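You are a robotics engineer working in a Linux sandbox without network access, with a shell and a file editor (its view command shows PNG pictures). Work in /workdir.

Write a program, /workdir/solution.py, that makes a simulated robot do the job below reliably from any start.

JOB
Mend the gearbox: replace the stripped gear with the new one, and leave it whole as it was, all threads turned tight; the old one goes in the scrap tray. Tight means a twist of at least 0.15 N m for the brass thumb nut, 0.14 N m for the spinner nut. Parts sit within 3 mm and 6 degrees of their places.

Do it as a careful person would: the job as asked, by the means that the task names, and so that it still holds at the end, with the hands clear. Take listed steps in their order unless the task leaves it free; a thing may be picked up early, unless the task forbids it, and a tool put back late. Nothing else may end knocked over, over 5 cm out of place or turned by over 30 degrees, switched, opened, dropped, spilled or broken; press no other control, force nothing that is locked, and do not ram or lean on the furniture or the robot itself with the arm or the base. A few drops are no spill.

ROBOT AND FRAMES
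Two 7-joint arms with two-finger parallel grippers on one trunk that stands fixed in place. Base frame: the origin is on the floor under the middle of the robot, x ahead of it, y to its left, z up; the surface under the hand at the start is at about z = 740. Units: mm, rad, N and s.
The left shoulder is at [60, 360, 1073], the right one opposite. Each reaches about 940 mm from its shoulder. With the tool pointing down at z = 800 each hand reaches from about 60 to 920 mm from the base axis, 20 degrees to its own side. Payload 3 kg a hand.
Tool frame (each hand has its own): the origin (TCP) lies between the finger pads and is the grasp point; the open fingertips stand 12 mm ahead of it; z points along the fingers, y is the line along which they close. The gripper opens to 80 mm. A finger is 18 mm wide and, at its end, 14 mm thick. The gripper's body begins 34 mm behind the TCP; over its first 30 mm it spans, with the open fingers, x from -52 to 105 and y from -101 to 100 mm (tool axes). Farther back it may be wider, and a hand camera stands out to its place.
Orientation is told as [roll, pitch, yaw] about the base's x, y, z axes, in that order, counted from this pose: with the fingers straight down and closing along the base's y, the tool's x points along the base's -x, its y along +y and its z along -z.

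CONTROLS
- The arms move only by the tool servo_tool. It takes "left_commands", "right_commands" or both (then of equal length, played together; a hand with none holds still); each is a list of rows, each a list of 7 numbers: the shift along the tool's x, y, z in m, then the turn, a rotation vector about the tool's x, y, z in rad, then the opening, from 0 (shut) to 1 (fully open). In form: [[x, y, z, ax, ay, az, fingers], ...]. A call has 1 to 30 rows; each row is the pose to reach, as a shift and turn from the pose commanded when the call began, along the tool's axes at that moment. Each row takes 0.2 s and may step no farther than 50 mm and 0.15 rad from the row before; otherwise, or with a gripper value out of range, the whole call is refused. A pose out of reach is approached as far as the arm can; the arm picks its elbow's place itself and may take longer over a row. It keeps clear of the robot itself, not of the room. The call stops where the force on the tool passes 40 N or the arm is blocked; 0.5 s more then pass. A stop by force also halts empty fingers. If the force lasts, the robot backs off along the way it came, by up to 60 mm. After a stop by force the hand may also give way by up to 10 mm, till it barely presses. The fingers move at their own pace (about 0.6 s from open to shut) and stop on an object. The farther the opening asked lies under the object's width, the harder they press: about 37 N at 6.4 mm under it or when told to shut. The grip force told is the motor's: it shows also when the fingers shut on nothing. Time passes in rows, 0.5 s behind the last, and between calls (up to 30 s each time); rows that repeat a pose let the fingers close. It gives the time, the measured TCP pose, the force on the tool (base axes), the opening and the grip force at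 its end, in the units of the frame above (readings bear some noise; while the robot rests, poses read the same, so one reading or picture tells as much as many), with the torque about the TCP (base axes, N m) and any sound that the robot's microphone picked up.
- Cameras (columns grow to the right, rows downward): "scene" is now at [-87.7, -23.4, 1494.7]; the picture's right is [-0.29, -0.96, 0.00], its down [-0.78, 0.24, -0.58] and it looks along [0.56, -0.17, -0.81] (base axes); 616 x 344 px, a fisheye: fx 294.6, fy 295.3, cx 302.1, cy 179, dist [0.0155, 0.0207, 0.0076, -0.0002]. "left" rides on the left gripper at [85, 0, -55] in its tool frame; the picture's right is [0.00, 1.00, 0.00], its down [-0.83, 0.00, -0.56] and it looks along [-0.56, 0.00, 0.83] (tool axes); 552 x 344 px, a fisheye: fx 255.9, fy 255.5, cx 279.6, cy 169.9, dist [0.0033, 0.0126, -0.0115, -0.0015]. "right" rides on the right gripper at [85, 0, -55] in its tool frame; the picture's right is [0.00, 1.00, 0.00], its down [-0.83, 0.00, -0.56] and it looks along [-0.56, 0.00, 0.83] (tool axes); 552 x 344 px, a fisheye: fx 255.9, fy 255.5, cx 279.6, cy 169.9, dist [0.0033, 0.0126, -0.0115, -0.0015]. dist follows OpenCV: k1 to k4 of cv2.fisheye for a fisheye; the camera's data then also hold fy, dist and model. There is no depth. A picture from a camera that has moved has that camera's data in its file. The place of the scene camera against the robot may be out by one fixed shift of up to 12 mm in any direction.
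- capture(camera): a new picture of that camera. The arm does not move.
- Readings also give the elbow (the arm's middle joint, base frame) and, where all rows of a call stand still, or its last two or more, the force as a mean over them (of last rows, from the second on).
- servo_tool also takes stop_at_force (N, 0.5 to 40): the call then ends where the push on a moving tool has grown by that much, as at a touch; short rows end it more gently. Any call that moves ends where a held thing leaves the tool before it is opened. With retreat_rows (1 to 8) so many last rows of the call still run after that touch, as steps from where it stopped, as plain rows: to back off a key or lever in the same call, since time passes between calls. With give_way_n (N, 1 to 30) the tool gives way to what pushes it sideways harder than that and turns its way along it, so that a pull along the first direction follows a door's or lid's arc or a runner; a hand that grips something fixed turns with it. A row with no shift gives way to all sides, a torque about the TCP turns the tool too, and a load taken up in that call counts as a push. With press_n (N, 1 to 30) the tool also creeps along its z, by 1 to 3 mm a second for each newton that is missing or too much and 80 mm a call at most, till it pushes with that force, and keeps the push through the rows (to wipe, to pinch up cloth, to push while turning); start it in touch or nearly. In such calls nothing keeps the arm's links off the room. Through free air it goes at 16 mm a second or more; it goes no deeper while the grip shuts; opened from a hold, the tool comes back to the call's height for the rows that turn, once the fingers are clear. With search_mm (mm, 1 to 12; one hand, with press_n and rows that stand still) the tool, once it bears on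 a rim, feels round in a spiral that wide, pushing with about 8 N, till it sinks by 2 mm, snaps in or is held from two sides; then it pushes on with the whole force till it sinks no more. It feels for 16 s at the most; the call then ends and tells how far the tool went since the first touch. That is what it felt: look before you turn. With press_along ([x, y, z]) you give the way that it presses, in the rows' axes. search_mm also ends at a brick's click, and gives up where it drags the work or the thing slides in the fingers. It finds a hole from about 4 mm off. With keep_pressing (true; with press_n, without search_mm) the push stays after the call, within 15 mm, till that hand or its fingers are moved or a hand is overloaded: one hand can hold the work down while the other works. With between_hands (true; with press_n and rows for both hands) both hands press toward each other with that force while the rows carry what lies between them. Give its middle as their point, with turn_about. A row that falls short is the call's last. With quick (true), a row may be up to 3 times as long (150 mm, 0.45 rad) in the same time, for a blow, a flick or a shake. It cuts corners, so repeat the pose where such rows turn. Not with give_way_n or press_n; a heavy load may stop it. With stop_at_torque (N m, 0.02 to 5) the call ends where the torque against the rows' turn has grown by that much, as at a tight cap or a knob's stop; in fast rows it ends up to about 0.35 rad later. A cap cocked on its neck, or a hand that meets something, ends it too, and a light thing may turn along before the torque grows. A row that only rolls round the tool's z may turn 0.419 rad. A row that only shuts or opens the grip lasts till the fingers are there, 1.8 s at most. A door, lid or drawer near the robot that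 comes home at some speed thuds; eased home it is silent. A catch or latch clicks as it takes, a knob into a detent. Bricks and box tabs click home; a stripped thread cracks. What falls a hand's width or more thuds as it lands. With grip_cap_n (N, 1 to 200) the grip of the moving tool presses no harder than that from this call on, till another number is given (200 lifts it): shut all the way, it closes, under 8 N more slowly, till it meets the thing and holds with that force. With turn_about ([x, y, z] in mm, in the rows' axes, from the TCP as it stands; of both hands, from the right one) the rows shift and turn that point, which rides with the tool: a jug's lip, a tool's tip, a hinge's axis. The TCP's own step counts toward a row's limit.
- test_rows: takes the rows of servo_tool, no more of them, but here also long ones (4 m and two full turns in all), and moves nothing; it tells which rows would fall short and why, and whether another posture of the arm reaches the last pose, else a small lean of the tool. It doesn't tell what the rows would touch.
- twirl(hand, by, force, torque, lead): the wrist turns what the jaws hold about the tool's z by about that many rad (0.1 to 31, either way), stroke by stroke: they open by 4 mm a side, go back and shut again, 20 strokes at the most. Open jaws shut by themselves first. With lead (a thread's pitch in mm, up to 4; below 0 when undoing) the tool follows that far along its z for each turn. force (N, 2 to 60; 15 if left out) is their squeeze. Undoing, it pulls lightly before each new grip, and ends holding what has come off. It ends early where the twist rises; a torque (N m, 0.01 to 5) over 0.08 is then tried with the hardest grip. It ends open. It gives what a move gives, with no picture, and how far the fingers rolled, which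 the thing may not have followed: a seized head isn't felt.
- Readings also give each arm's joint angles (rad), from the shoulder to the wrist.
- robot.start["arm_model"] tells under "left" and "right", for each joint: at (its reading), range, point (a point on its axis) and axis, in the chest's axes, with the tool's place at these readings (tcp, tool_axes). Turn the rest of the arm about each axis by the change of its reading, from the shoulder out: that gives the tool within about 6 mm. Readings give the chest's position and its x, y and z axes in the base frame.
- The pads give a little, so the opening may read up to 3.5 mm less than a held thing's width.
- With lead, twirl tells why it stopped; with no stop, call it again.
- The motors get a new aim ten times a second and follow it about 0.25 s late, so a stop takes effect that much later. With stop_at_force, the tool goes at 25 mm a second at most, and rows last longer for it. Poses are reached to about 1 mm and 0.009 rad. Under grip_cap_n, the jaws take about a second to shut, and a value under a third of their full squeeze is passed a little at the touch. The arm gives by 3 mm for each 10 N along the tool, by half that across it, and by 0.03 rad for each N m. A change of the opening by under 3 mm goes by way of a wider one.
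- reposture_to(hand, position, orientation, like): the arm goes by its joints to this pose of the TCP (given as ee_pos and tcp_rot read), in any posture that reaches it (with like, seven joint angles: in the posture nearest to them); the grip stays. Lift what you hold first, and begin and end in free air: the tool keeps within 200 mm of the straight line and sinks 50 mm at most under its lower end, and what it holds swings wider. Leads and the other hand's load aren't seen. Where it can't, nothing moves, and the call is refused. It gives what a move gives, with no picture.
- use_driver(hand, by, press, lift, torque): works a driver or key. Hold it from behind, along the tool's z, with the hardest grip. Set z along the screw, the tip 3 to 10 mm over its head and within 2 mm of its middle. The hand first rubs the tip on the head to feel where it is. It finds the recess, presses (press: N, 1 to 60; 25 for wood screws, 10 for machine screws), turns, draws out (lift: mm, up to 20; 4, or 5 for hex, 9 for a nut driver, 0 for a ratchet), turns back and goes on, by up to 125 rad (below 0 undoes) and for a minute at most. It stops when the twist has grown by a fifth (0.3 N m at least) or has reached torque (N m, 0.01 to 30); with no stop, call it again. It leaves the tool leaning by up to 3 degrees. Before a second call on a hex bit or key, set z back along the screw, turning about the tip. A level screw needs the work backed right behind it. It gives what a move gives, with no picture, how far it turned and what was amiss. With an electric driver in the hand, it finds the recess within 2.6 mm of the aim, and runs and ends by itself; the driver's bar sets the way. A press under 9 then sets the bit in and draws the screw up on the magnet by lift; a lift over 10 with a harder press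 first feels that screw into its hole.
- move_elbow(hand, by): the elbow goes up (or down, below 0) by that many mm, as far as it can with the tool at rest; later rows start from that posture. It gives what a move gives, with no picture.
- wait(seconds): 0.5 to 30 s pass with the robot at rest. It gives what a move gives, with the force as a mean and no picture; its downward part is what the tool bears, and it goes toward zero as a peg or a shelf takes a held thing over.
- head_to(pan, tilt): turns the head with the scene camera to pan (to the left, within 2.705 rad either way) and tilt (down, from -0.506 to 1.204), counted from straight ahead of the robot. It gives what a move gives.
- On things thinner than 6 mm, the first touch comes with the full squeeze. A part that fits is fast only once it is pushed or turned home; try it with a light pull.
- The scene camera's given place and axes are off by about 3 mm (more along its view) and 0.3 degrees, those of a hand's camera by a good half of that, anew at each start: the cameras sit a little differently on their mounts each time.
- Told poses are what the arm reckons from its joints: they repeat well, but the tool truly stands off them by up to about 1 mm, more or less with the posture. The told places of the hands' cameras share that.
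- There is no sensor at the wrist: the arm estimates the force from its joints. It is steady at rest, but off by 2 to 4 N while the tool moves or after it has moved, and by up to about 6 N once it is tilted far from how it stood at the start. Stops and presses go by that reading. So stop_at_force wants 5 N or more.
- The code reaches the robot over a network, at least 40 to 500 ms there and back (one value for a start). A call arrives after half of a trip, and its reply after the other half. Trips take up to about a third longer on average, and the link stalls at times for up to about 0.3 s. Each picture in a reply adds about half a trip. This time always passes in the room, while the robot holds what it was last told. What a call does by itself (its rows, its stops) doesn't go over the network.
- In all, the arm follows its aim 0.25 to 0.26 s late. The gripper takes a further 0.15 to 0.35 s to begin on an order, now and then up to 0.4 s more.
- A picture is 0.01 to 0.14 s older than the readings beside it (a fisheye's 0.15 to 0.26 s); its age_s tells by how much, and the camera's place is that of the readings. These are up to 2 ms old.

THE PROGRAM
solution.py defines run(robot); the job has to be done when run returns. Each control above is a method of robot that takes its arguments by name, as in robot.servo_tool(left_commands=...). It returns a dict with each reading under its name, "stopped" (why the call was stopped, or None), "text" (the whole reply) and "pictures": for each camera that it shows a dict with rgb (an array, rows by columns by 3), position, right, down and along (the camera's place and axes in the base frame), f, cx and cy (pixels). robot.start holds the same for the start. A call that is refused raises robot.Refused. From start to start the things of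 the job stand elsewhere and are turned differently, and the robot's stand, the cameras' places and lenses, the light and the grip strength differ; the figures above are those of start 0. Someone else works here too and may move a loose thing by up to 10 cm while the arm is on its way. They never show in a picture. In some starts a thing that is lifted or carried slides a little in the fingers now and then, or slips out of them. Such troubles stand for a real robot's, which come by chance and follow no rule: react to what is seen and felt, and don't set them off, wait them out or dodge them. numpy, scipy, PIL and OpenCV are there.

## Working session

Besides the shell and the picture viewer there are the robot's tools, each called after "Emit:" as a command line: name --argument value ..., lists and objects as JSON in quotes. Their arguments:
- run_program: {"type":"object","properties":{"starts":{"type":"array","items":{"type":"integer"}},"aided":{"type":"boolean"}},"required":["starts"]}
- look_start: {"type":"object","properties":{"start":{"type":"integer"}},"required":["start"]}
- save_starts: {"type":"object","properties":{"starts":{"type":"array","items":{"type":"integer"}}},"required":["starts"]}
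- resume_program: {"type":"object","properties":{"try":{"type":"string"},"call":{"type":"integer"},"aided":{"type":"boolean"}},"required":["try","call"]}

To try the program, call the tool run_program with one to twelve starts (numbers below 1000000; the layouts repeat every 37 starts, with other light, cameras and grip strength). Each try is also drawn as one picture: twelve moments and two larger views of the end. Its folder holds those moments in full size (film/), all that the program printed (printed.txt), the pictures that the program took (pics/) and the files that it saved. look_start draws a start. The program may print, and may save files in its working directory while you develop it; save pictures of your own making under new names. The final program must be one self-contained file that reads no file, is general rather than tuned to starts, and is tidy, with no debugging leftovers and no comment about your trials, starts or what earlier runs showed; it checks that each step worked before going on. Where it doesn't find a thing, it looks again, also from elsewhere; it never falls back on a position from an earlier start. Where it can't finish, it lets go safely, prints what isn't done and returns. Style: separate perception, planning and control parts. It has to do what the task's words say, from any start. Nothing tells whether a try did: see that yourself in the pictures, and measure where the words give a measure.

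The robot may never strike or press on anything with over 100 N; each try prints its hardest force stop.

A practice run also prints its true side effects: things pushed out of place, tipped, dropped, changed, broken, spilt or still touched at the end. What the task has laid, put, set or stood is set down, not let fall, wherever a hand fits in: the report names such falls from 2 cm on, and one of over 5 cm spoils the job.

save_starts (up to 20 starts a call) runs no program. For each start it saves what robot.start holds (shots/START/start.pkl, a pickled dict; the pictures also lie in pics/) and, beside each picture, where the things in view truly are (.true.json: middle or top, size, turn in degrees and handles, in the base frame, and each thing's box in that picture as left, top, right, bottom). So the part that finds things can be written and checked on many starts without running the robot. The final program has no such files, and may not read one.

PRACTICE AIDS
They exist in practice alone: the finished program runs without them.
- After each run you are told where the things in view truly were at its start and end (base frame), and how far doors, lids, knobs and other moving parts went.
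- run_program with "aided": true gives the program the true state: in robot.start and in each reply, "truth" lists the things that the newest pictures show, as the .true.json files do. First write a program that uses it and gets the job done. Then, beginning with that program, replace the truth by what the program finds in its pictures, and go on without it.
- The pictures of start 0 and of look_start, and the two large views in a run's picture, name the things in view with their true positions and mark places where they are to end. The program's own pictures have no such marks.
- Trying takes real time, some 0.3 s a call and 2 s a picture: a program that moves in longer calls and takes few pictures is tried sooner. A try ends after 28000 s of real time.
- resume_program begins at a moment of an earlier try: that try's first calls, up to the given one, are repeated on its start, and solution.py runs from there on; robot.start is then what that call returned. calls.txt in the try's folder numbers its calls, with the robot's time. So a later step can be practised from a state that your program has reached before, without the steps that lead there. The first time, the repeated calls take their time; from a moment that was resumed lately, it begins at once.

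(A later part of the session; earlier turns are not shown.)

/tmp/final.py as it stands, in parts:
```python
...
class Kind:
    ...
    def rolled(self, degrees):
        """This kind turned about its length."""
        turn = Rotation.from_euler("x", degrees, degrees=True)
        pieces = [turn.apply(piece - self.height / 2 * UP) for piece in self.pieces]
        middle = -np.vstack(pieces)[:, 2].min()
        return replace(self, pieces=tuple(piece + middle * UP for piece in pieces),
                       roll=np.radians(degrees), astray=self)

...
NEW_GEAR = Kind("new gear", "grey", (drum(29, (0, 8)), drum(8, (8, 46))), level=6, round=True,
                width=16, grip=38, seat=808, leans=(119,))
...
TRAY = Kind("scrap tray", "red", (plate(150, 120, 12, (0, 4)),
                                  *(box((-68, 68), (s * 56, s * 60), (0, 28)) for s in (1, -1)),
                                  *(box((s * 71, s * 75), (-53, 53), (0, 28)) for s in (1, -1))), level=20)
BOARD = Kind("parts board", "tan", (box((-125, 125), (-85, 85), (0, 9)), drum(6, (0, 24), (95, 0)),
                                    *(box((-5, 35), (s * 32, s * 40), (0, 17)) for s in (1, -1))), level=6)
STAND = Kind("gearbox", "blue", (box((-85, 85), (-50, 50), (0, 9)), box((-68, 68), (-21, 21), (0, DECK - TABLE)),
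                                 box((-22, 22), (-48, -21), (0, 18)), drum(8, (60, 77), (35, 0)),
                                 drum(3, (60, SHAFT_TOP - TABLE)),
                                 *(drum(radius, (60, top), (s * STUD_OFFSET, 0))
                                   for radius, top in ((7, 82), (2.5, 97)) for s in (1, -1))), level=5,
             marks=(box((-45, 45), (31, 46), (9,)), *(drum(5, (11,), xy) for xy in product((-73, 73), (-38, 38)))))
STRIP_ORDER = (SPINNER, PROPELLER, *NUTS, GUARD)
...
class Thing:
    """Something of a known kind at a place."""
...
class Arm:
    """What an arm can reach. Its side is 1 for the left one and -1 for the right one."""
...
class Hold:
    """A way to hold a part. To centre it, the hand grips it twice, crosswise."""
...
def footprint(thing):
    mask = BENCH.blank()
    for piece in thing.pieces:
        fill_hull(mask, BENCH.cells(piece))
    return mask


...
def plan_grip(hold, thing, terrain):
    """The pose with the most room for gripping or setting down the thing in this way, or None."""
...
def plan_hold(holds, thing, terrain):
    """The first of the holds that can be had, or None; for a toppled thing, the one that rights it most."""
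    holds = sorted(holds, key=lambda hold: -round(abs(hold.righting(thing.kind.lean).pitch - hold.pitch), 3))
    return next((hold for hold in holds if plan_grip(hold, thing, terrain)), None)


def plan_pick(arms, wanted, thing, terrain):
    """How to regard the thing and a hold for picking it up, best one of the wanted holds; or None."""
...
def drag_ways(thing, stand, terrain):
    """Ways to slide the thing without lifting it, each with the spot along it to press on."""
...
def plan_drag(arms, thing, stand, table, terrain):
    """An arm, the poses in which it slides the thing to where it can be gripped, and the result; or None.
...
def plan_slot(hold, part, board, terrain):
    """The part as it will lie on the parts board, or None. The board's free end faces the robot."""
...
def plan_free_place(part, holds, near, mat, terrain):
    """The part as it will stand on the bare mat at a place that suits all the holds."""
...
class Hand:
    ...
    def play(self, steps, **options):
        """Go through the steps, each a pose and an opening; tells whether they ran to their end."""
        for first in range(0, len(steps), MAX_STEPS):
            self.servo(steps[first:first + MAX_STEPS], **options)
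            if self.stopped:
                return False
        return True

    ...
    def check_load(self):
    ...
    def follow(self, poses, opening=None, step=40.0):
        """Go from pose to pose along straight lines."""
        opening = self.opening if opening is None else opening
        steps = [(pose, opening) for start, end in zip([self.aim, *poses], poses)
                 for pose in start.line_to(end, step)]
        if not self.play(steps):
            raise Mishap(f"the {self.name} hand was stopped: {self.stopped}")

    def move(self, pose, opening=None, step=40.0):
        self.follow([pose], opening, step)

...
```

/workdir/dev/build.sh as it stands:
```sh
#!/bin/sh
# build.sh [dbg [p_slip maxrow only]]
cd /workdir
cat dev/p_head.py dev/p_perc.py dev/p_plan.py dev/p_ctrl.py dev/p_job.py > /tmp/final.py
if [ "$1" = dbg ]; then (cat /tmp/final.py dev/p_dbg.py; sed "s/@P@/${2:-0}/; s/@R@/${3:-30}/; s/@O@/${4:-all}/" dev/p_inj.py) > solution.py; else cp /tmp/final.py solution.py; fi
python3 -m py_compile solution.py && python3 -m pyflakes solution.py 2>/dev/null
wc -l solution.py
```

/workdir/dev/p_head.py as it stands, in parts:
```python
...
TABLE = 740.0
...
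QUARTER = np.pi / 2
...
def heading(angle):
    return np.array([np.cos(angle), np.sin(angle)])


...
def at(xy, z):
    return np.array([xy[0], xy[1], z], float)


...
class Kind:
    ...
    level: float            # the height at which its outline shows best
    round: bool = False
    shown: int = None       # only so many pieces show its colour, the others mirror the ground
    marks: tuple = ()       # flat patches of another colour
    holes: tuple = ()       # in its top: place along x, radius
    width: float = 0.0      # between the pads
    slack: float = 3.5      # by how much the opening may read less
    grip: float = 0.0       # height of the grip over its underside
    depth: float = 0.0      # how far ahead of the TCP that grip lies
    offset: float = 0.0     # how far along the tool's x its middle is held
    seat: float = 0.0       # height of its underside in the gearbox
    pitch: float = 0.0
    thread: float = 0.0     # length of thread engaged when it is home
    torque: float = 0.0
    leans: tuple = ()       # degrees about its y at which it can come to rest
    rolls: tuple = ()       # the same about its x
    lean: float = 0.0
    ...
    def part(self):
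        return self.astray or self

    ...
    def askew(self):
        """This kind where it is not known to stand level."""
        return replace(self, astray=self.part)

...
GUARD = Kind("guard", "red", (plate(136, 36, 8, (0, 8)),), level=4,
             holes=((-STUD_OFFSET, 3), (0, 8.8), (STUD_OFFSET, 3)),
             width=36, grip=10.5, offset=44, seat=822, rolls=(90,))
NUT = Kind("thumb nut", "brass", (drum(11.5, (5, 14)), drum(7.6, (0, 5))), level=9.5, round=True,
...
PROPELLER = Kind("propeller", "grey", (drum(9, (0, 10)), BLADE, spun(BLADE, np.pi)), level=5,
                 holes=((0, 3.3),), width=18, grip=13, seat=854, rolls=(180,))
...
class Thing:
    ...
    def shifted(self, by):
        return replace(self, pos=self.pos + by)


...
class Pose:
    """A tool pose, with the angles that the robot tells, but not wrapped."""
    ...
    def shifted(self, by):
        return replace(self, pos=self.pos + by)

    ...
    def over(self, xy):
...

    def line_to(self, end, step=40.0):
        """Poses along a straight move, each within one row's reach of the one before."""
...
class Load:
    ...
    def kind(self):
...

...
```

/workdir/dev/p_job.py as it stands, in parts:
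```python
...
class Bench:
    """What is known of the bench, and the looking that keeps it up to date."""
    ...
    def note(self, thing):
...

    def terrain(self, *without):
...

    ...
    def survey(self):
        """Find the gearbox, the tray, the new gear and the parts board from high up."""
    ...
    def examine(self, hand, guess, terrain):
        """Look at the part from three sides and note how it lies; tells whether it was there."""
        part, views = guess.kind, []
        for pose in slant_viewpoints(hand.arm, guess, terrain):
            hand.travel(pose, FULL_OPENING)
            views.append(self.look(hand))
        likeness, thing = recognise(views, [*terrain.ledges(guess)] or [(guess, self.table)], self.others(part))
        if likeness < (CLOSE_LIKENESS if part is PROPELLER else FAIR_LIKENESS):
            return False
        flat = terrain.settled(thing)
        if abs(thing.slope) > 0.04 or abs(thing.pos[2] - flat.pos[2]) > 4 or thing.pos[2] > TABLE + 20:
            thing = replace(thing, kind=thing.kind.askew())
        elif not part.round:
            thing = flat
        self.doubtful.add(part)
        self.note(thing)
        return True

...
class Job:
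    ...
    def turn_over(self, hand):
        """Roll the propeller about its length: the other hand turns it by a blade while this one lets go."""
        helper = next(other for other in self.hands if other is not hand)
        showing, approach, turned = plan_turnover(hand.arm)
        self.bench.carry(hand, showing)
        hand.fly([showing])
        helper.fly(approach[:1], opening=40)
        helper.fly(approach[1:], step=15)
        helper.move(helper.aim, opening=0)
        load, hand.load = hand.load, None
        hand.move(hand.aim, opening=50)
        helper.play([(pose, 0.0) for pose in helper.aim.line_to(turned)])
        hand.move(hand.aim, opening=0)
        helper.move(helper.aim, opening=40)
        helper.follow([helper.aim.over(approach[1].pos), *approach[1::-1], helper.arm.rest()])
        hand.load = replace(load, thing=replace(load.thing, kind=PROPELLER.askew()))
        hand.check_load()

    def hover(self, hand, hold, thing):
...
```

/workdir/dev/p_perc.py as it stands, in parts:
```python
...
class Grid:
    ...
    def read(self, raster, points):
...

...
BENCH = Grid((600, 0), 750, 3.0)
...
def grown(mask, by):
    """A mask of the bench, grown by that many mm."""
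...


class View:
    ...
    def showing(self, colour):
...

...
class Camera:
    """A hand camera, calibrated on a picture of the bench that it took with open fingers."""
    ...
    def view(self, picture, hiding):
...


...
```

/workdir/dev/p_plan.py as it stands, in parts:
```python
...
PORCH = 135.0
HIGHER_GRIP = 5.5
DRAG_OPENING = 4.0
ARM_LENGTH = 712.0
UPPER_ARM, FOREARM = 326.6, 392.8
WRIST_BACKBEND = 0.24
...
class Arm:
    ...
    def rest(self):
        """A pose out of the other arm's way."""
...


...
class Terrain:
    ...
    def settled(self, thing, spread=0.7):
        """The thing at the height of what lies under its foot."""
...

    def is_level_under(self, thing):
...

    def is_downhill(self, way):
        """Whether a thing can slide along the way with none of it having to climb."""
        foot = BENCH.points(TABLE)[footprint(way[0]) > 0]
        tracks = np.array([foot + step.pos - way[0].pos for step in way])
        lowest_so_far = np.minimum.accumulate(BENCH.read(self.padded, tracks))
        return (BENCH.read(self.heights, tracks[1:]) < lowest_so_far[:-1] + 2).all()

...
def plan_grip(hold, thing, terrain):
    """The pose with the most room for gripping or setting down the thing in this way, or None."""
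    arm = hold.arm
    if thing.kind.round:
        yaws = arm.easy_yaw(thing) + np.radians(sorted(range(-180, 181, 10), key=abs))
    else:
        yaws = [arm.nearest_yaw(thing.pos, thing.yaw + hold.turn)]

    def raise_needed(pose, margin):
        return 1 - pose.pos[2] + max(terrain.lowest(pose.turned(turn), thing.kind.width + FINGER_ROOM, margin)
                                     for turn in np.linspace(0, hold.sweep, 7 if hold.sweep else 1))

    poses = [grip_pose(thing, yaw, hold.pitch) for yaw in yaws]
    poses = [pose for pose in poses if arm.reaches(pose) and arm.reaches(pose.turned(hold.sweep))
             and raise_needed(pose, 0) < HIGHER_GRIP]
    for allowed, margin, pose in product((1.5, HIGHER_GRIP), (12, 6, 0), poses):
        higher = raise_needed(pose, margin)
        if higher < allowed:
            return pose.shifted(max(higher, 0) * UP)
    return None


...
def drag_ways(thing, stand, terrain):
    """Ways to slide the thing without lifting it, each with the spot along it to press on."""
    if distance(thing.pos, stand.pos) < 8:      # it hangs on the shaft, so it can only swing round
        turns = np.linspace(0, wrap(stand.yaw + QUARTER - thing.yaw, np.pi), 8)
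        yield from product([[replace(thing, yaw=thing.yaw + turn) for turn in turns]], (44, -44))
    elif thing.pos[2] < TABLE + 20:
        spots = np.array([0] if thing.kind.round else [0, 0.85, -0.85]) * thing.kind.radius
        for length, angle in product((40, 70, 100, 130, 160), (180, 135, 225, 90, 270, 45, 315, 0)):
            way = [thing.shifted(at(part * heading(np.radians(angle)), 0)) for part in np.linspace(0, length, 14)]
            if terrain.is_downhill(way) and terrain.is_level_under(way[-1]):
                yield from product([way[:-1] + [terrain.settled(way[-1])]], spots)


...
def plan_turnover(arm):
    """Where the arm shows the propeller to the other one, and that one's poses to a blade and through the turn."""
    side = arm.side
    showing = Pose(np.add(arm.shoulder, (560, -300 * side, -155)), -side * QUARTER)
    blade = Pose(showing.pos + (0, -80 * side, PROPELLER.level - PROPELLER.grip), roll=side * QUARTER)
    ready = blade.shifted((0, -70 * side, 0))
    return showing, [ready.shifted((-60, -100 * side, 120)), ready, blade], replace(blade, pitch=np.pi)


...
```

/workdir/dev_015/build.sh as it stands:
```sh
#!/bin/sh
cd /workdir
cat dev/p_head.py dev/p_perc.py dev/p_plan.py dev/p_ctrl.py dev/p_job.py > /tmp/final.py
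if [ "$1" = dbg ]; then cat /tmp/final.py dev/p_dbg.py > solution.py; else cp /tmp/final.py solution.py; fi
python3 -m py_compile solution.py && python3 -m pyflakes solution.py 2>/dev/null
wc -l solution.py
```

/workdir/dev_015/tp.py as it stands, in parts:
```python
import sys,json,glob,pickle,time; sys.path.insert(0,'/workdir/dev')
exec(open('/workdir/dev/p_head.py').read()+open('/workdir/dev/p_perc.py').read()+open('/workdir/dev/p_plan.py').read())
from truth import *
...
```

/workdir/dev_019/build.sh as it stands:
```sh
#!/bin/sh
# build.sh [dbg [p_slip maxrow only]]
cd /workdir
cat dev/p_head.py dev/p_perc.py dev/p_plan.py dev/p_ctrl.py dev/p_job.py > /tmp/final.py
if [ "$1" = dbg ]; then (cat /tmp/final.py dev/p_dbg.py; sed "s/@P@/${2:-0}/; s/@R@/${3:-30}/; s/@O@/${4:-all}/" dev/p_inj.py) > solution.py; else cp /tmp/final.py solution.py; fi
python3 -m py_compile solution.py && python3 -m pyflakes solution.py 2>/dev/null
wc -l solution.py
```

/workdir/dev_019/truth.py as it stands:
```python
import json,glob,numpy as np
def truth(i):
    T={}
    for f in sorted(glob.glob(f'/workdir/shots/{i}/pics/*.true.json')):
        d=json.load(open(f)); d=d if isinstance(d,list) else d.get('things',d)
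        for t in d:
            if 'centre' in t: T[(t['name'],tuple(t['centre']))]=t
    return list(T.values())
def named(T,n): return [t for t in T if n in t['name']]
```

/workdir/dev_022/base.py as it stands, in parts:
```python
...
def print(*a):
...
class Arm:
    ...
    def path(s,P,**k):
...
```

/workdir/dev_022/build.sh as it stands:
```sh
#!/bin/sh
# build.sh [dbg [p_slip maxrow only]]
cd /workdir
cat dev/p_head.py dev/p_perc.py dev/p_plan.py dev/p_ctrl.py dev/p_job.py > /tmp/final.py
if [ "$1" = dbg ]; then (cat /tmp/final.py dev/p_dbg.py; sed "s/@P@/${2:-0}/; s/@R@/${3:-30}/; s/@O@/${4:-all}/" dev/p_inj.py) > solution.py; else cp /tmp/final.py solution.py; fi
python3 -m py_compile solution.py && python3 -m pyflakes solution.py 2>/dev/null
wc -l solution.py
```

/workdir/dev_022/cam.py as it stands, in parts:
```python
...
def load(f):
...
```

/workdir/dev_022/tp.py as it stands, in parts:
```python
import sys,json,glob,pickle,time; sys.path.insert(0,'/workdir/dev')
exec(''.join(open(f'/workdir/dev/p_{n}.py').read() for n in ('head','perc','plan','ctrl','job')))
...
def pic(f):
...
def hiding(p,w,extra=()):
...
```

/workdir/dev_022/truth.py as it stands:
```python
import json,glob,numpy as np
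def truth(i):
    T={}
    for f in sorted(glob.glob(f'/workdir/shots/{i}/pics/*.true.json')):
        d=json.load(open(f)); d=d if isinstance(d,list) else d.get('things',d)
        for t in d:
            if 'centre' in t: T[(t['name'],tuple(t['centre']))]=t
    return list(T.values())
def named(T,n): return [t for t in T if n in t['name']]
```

View /workdir/runs/023_start15/film.png

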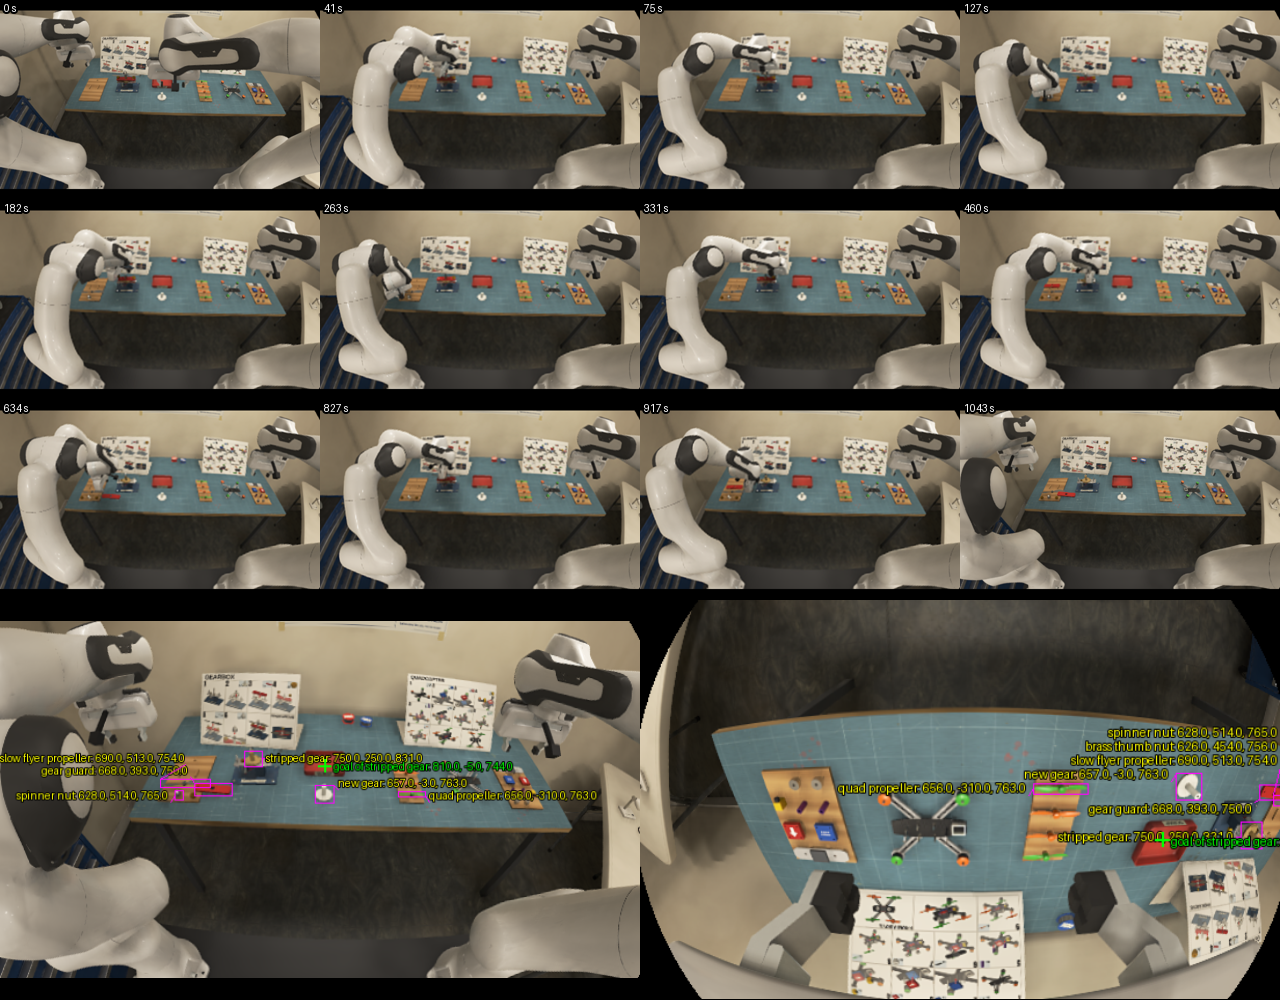

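```bash
cd /workdir && cp -r dev dev_023 && python3 - <<'E'
import sys; sys.path.insert(0,'/workdir/dev'); from ed import sub
sub('p_head.py', """    depth: float = 0.0      # how far""", """    leeway: float = 5.5     # how much higher that grip may be
    depth: float = 0.0      # how far""")
sub('p_head.py', """        \"\"\"This kind where it is not known to stand level.\"\"\"
        return replace(self, astray=self.part)""", """        \"\"\"This kind where it is not known to stand level. A flat part is then gripped as low as can be.\"\"\"
        lower = 0 if self.part.round else 6
        return replace(self, grip=self.grip - lower, leeway=self.leeway + lower, astray=self.part)""")
sub('p_head.py', "width=36, grip=10.5, offset=44,", "width=36, grip=10.5, leeway=6.5, offset=44,")
sub('p_plan.py', "HIGHER_GRIP = 5.5\n", "")
sub('p_plan.py', "and raise_needed(pose, 0) < HIGHER_GRIP]", "and raise_needed(pose, 0) < thing.kind.leeway]")
sub('p_plan.py', "product((1.5, HIGHER_GRIP), (12, 6, 0), poses)", "product((1.5, thing.kind.leeway), (12, 6, 0), poses)")
sub('p_plan.py', """        for length, angle in product((40, 70, 100, 130, 160), (180, 135, 225, 90, 270, 45, 315, 0)):
            way = [thing.shifted(at(part * heading(np.radians(angle)), 0)) for part in np.linspace(0, length, 14)]
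""", """        angles = [*np.radians((180, 135, 225, 90, 270, 45, 315, 0)), thing.yaw, thing.yaw + np.pi]
        for length, angle in product((40, 70, 100, 130, 160, 200, 240), angles):
            way = [thing.shifted(at(part * heading(angle), 0)) for part in np.linspace(0, length, 14)]
""")
sub('p_plan.py', """    blade = Pose(showing.pos + (0, -80 * side, PROPELLER.level - PROPELLER.grip), roll=side * QUARTER)
""", """    blade = Pose(showing.pos + (0, -80 * side, PROPELLER.level - PROPELLER.grip), 0, BLADE_PITCH, side * QUARTER)
""")
sub('p_plan.py', "replace(blade, pitch=np.pi)", "replace(blade, pitch=BLADE_PITCH + np.pi)")
sub('p_plan.py', "DRAG_OPENING = 4.0\n", "DRAG_OPENING = 4.0\nBLADE_PITCH = -0.2\n")
sub('p_job.py', """        hand.move(hand.aim, opening=50)
        helper.play([(pose, 0.0) for pose in helper.aim.line_to(turned)])
        hand.move(hand.aim, opening=0)
        helper.move(helper.aim, opening=40)
        helper.follow([helper.aim.over(approach[1].pos), *approach[1::-1], helper.arm.rest()])
        hand.load = replace(load, thing=replace(load.thing, kind=PROPELLER.askew()))
        hand.check_load()
""", """        hand.play([(hand.aim, 50)])
        helper.play([(pose, 0) for pose in helper.aim.line_to(turned)])
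        hand.play([(hand.aim, 0)])
        hand.load = replace(load, thing=replace(load.thing, kind=PROPELLER.askew()))
        helper.move(helper.aim, opening=40)
        helper.follow([helper.aim.over(approach[1].pos), *approach[1::-1], helper.arm.rest()])
        hand.move(hand.aim)
""")
sub('p_job.py', """        if abs(thing.slope) > 0.04 or abs(thing.pos[2] - flat.pos[2]) > 4 or thing.pos[2] > TABLE + 20:
            thing = replace(thing, kind=thing.kind.askew())
""", """        if (abs(thing.slope) > 0.04 or abs(thing.pos[2] - flat.pos[2]) > 4 or thing.pos[2] > TABLE + 20
                or part is GUARD and not terrain.is_level_under(thing)):
            thing = replace(thing, kind=thing.kind.askew())
""")
E
cat dev/tp.py; cat dev/drags.py | head -30
```

```text
import sys,json,glob,pickle,time; sys.path.insert(0,'/workdir/dev')
exec(''.join(open(f'/workdir/dev/p_{n}.py').read() for n in ('head','perc','plan','ctrl','job')))
from truth import *
np.set_printoptions(precision=2,suppress=True,linewidth=200)
def pic(f):
    f=f.replace('.png',''); d=json.load(open(f+'.json')); d={k:(np.array(v) if isinstance(v,list) else v) for k,v in d.items()}; d['rgb']=cv2.imread(f+'.png')[...,::-1].copy(); return d
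def hiding(p,w,extra=()):
    A=np.array([p['right'],p['down'],p['along']]); R=A.T@CAMERA_AXES; tcp=p['position']-R@CAMERA_PLACE
    return [tcp+box(*b)@R.T for b in finger_boxes(w)]+list(extra)
PAL=np.array([[90,110,60],[200,60,0],[220,220,220],[80,150,200],[0,220,255],[0,0,220]],np.uint8)
def show(v,things=()):
    a=v.picture['rgb'][...,::-1].copy(); b=PAL[v.colours]; b[~v.seen]//=3
    for t in things:
        for p in t.pieces:
            h=cv2.convexHull(v.pixels(p).astype(np.float32)); cv2.polylines(a,[np.round(h*16).astype(np.int32)],True,(0,255,0),1,cv2.LINE_AA,4)
    return np.hstack([a,b])
def run_pics(d):
    M=[json.loads(l) for l in open(d+'/meta.jsonl')]
    F=[f for f in sorted(glob.glob(d+'/pics/*.png'),key=lambda f:int(f.split('/')[-1].split('_')[0])) if '/000' not in f and 'scene' not in f]
    M=[m for m in M if m['camera']!='scene']
    return list(zip(F[len(F)-len(M):],M))
import sys,re,glob,numpy as np
for d in sys.argv[1:]:
    L=[l for l in open(d+'/log.txt') if re.search('EXAMINE.*True|DRAG',l)]
    for i,l in enumerate(L):
        if 'DRAG' in l:
            T=lambda l:(l.split()[2],)+re.search(r"TRUE \(\[([^\]]*)\].*'yaw', (\S+), 'tilt', (\d+)",l).groups()
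            v=[np.array(re.split(r'[ ,]+',x.strip()),float) for x in re.findall(r'\[([^\]]*)\]',l)]
            print(d[5:],l.split()[0],'pitch',l.split('pitch=')[1].replace('np.float64(','')[:5],'from',v[0].round(),'by',(v[1]-v[0]).round()[:2],T(L[i-1]),'->',T(L[i+1])[1:] if i+1<len(L) and 'DRAG' not in L[i+1] else '')
```

```bash
cd /workdir && cat > dev/state.py <<'E'
exec(open('/workdir/dev/tp.py').read())
cv2.setNumThreads(1)
L,R=Arm(1,(60,360,1073)),Arm(-1,(60,-360,1073))
class H:
    def __init__(s,arm,v): s.arm=arm; s.v=v
    def travel(s,*a): pass
    def look(s): return s.v
def bench_of(i):
    V=[]
    for h in('left','right'):
        p=pic(f'/workdir/shots/{i}/pics/000_{h}'); V.append(Camera(p,80).view(p,hiding(p,80)))
    b=Bench([H(L,V[0]),H(R,V[1])]); b.survey(); return b
def stripped(b,parts=STRIP_ORDER):
    for part in parts:
        b.things.pop(part); b.things[part]=plan_slot(Hold(L),part,b.things[BOARD],b.terrain())
    return b
def report(b,thing):
    b.note(thing); t0=time.time(); ter=b.terrain(thing.kind.part)
    pick=plan_pick([L,R],[Hold(L,centred=thing.kind.round)],thing,ter); t1=time.time()
    drag=plan_drag([L,R],thing,b.things[STAND],b.table,ter)
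    print(thing.kind.name,thing.pos,'pick',pick and (pick[1].arm.side,np.degrees(pick[1].pitch),pick[1].turn),'drag',drag and (drag[0].side,drag[1][0].pos,np.degrees(drag[1][0].angles),drag[2].pos),'%.1f %.1f'%(t1-t0,time.time()-t1))
    return pick
E
cat > /tmp/s1.py <<'E'
exec(open('/workdir/dev/state.py').read())
b=stripped(bench_of(10)); print(b.things[TRAY].pos,np.degrees(b.things[TRAY].yaw),b.things[NEW_GEAR].pos)
report(b,Thing(PROPELLER,np.array([670.9,245.6,740]),np.radians(-67)))
report(b,Thing(PROPELLER.askew(),np.array([670.8,245.2,739.9]),np.radians(-67),0.05))
b=stripped(bench_of(5)); report(b,Thing(GUARD.rolled(90),np.array([718.3,345,749]),np.radians(-90)))
report(b,Thing(GUARD.askew(),np.array([718.3,345,757]),np.radians(-90)))
print(plan_grip(Hold(L),b.things[GUARD],b.terrain(GUARD)))
b=stripped(bench_of(15)); th,h=report(b,Thing(GUARD.askew(),np.array([668.3,393.4,745.5]),np.radians(-91),-0.09))
print(plan_free_place(GUARD,[h,h,Hold(L)],th.pos,b.mat,b.terrain(GUARD)).pos)
E
python3 /tmp/s1.py
```

```text
[628.   121.02 740.  ] -65.0 [761.41 -36.28 740.  ]
propeller [670.9 245.6 740. ] pick None drag None 0.0 0.1
propeller [670.8 245.2 739.9] pick None drag None 0.0 0.2
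guard [718.3 345.  749. ] pick None drag None 0.0 0.1
guard [718.3 345.  757. ] pick (1, np.float64(0.0), 0.0) drag None 0.0 0.1
Pose(pos=array([718.3, 301. , 770. ]), yaw=-1.5707963267948966, pitch=0.0, roll=0.0)
guard [668.3 393.4 745.5] pick (1, np.float64(-20.0), 0.0) drag (1, array([668.29, 392.68, 765.47]), array([0., 0., 0.]), array([597.59, 322.69, 740.  ])) 0.0 0.0
[600. 300. 740.]
```

```bash
cd /workdir && cat > /tmp/s2.py <<'E'
exec(open('/workdir/dev/state.py').read())
ims=[]
for i,th in ((10,Thing(PROPELLER,np.array([670.9,245.6,740]),np.radians(-67))),(5,Thing(GUARD.rolled(90),np.array([718.3,345,749]),np.radians(-90)))):
    b=stripped(bench_of(i)); ter=b.terrain(th.kind.part)
    for way,spot in drag_ways(th,b.things[STAND],ter):
        if spot==0:
            res=replace(way[-1],kind=th.kind.part)
            print(i,(way[-1].pos-th.pos),BENCH.read(grown(~b.table,40),res.pos),plan_hold([Hold(L),Hold(L,turn=np.pi),Hold(R),Hold(R,turn=np.pi)],res,ter))
    im=np.clip((ter.heights-740)*4+60*b.mat,0,255).astype(np.uint8); im=np.dstack([im]*3); im[footprint(th)>0]=(0,0,255)
    ims.append(cv2.resize(im[230:480,200:380],None,fx=3,fy=3,interpolation=0)[::-1])
cv2.imwrite('v/a.png',np.hstack(ims))
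E
python3 /tmp/s2.py
```

```text
5 [  0. 200.  -9.] True Hold(arm=Arm(side=1, shoulder=(60, 360, 1073)), pitch=0.0, centred=False, turn=0.0)
5 [  0. 200.  -9.] True Hold(arm=Arm(side=1, shoulder=(60, 360, 1073)), pitch=0.0, centred=False, turn=0.0)
5 [  0. 240.  -9.] True Hold(arm=Arm(side=1, shoulder=(60, 360, 1073)), pitch=0.0, centred=False, turn=0.0)
5 [  0. 240.  -9.] True Hold(arm=Arm(side=1, shoulder=(60, 360, 1073)), pitch=0.0, centred=False, turn=0.0)
```

View /workdir/v/a.png

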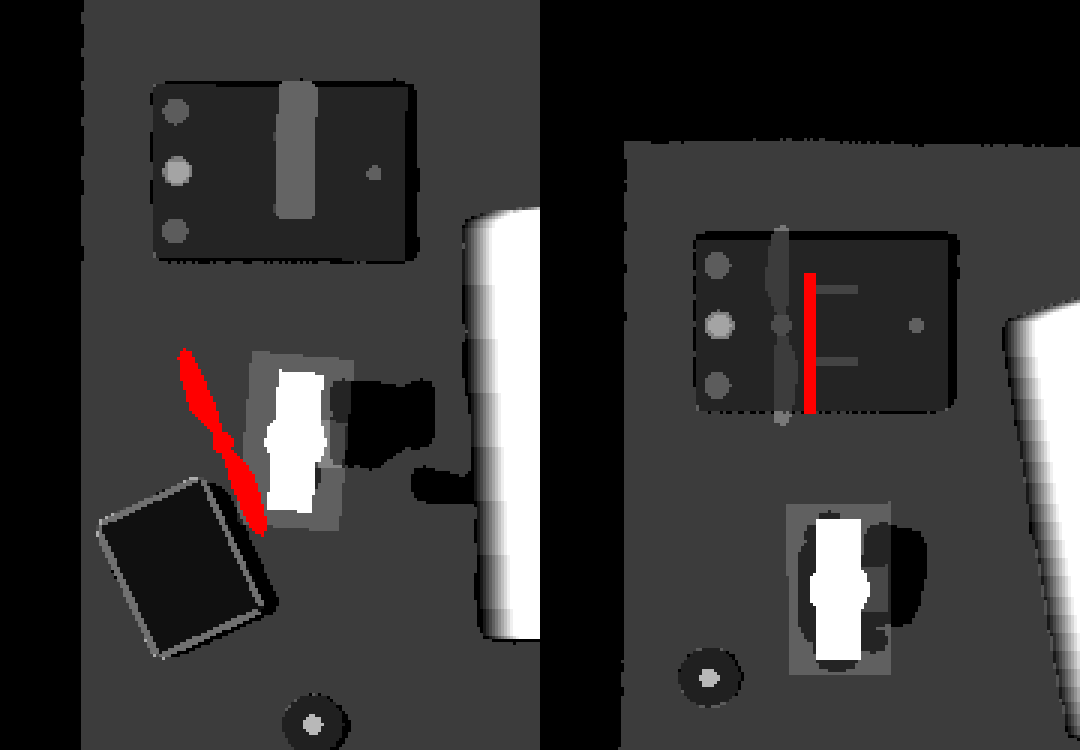

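```bash
cd /workdir && python3 - <<'E'
import sys; sys.path.insert(0,'/workdir/dev'); from ed import sub
sub('p_plan.py', """    def is_downhill(self, way):
        \"\"\"Whether a thing can slide along the way with none of it having to climb.\"\"\"
""", """    def climbs(self, way):
        \"\"\"The highest step that each spot of a thing meets as it slides along the way.\"\"\"
""")
sub('p_plan.py', "        return (BENCH.read(self.heights, tracks[1:]) < lowest_so_far[:-1] + 2).all()", "        return (BENCH.read(self.heights, tracks[1:]) - lowest_so_far[:-1]).max(axis=0)")
sub('p_plan.py', """        for length, angle in product((40, 70, 100, 130, 160, 200, 240), angles):
            way = [thing.shifted(at(part * heading(angle), 0)) for part in np.linspace(0, length, 14)]
            if terrain.is_downhill(way) and terrain.is_level_under(way[-1]):
                yield from product([way[:-1] + [terrain.settled(way[-1])]], spots)
""", """        ways = [[thing.shifted(at(part * heading(angle), 0)) for part in np.linspace(0, length, 14)]
                for length, angle in product((40, 70, 100, 130, 160), angles)]
        ways.sort(key=lambda way: ((terrain.climbs(way) > 2).sum(), not terrain.is_level_under(way[-1])))
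        for way in ways:
            if terrain.climbs(way).max() < 10:
                yield from product([way[:-1] + [terrain.settled(way[-1])]], spots)
""")
sub('p_plan.py', """\"\"\"Ways to slide the thing without lifting it, each with the spot along it to press on.\"\"\"""", """\"\"\"Ways to slide the thing without lifting it, the smoothest first, each with the spot to press on.\"\"\"""")
E
python3 /tmp/s1.py
```

```text
[628.   121.02 740.  ] -65.0 [761.41 -36.28 740.  ]
propeller [670.9 245.6 740. ] pick None drag (1, array([668.82, 245.6 , 763.38]), array([  0., -10.,   0.]), array([631.83, 337.65, 740.  ])) 0.0 0.1
propeller [670.8 245.2 739.9] pick None drag (1, array([668.49, 245.73, 763.27]), array([  0., -10.,   0.]), array([631.73, 337.25, 740.  ])) 0.0 0.1
guard [718.3 345.  749. ] pick None drag (1, array([718.3, 345. , 797. ]), array([0., 0., 0.]), array([718.3, 275. , 749. ])) 0.0 0.1
guard [718.3 345.  757. ] pick (1, np.float64(0.0), 0.0) drag (1, array([718.3, 345. , 777. ]), array([0., 0., 0.]), array([758.3, 345. , 757. ])) 0.0 0.1
Pose(pos=array([718.3, 301. , 770. ]), yaw=-1.5707963267948966, pitch=0.0, roll=0.0)
guard [668.3 393.4 745.5] pick (1, np.float64(-20.0), 0.0) drag (1, array([668.29, 392.68, 765.47]), array([0., 0., 0.]), array([597.59, 322.69, 740.  ])) 0.0 0.1
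[600. 300. 740.]
```

```bash
cd /workdir && sh dev/build.sh && ls runs | sed 's/.*start//' | sort -n | uniq | tr '\n' ' '
```

```text
1841 solution.py
0 1 2 3 4 5 6 7 8 9 10 11 12 13 14 15 16 17 18 19 20 21 22 23 24 25 26 40 41 43 
```

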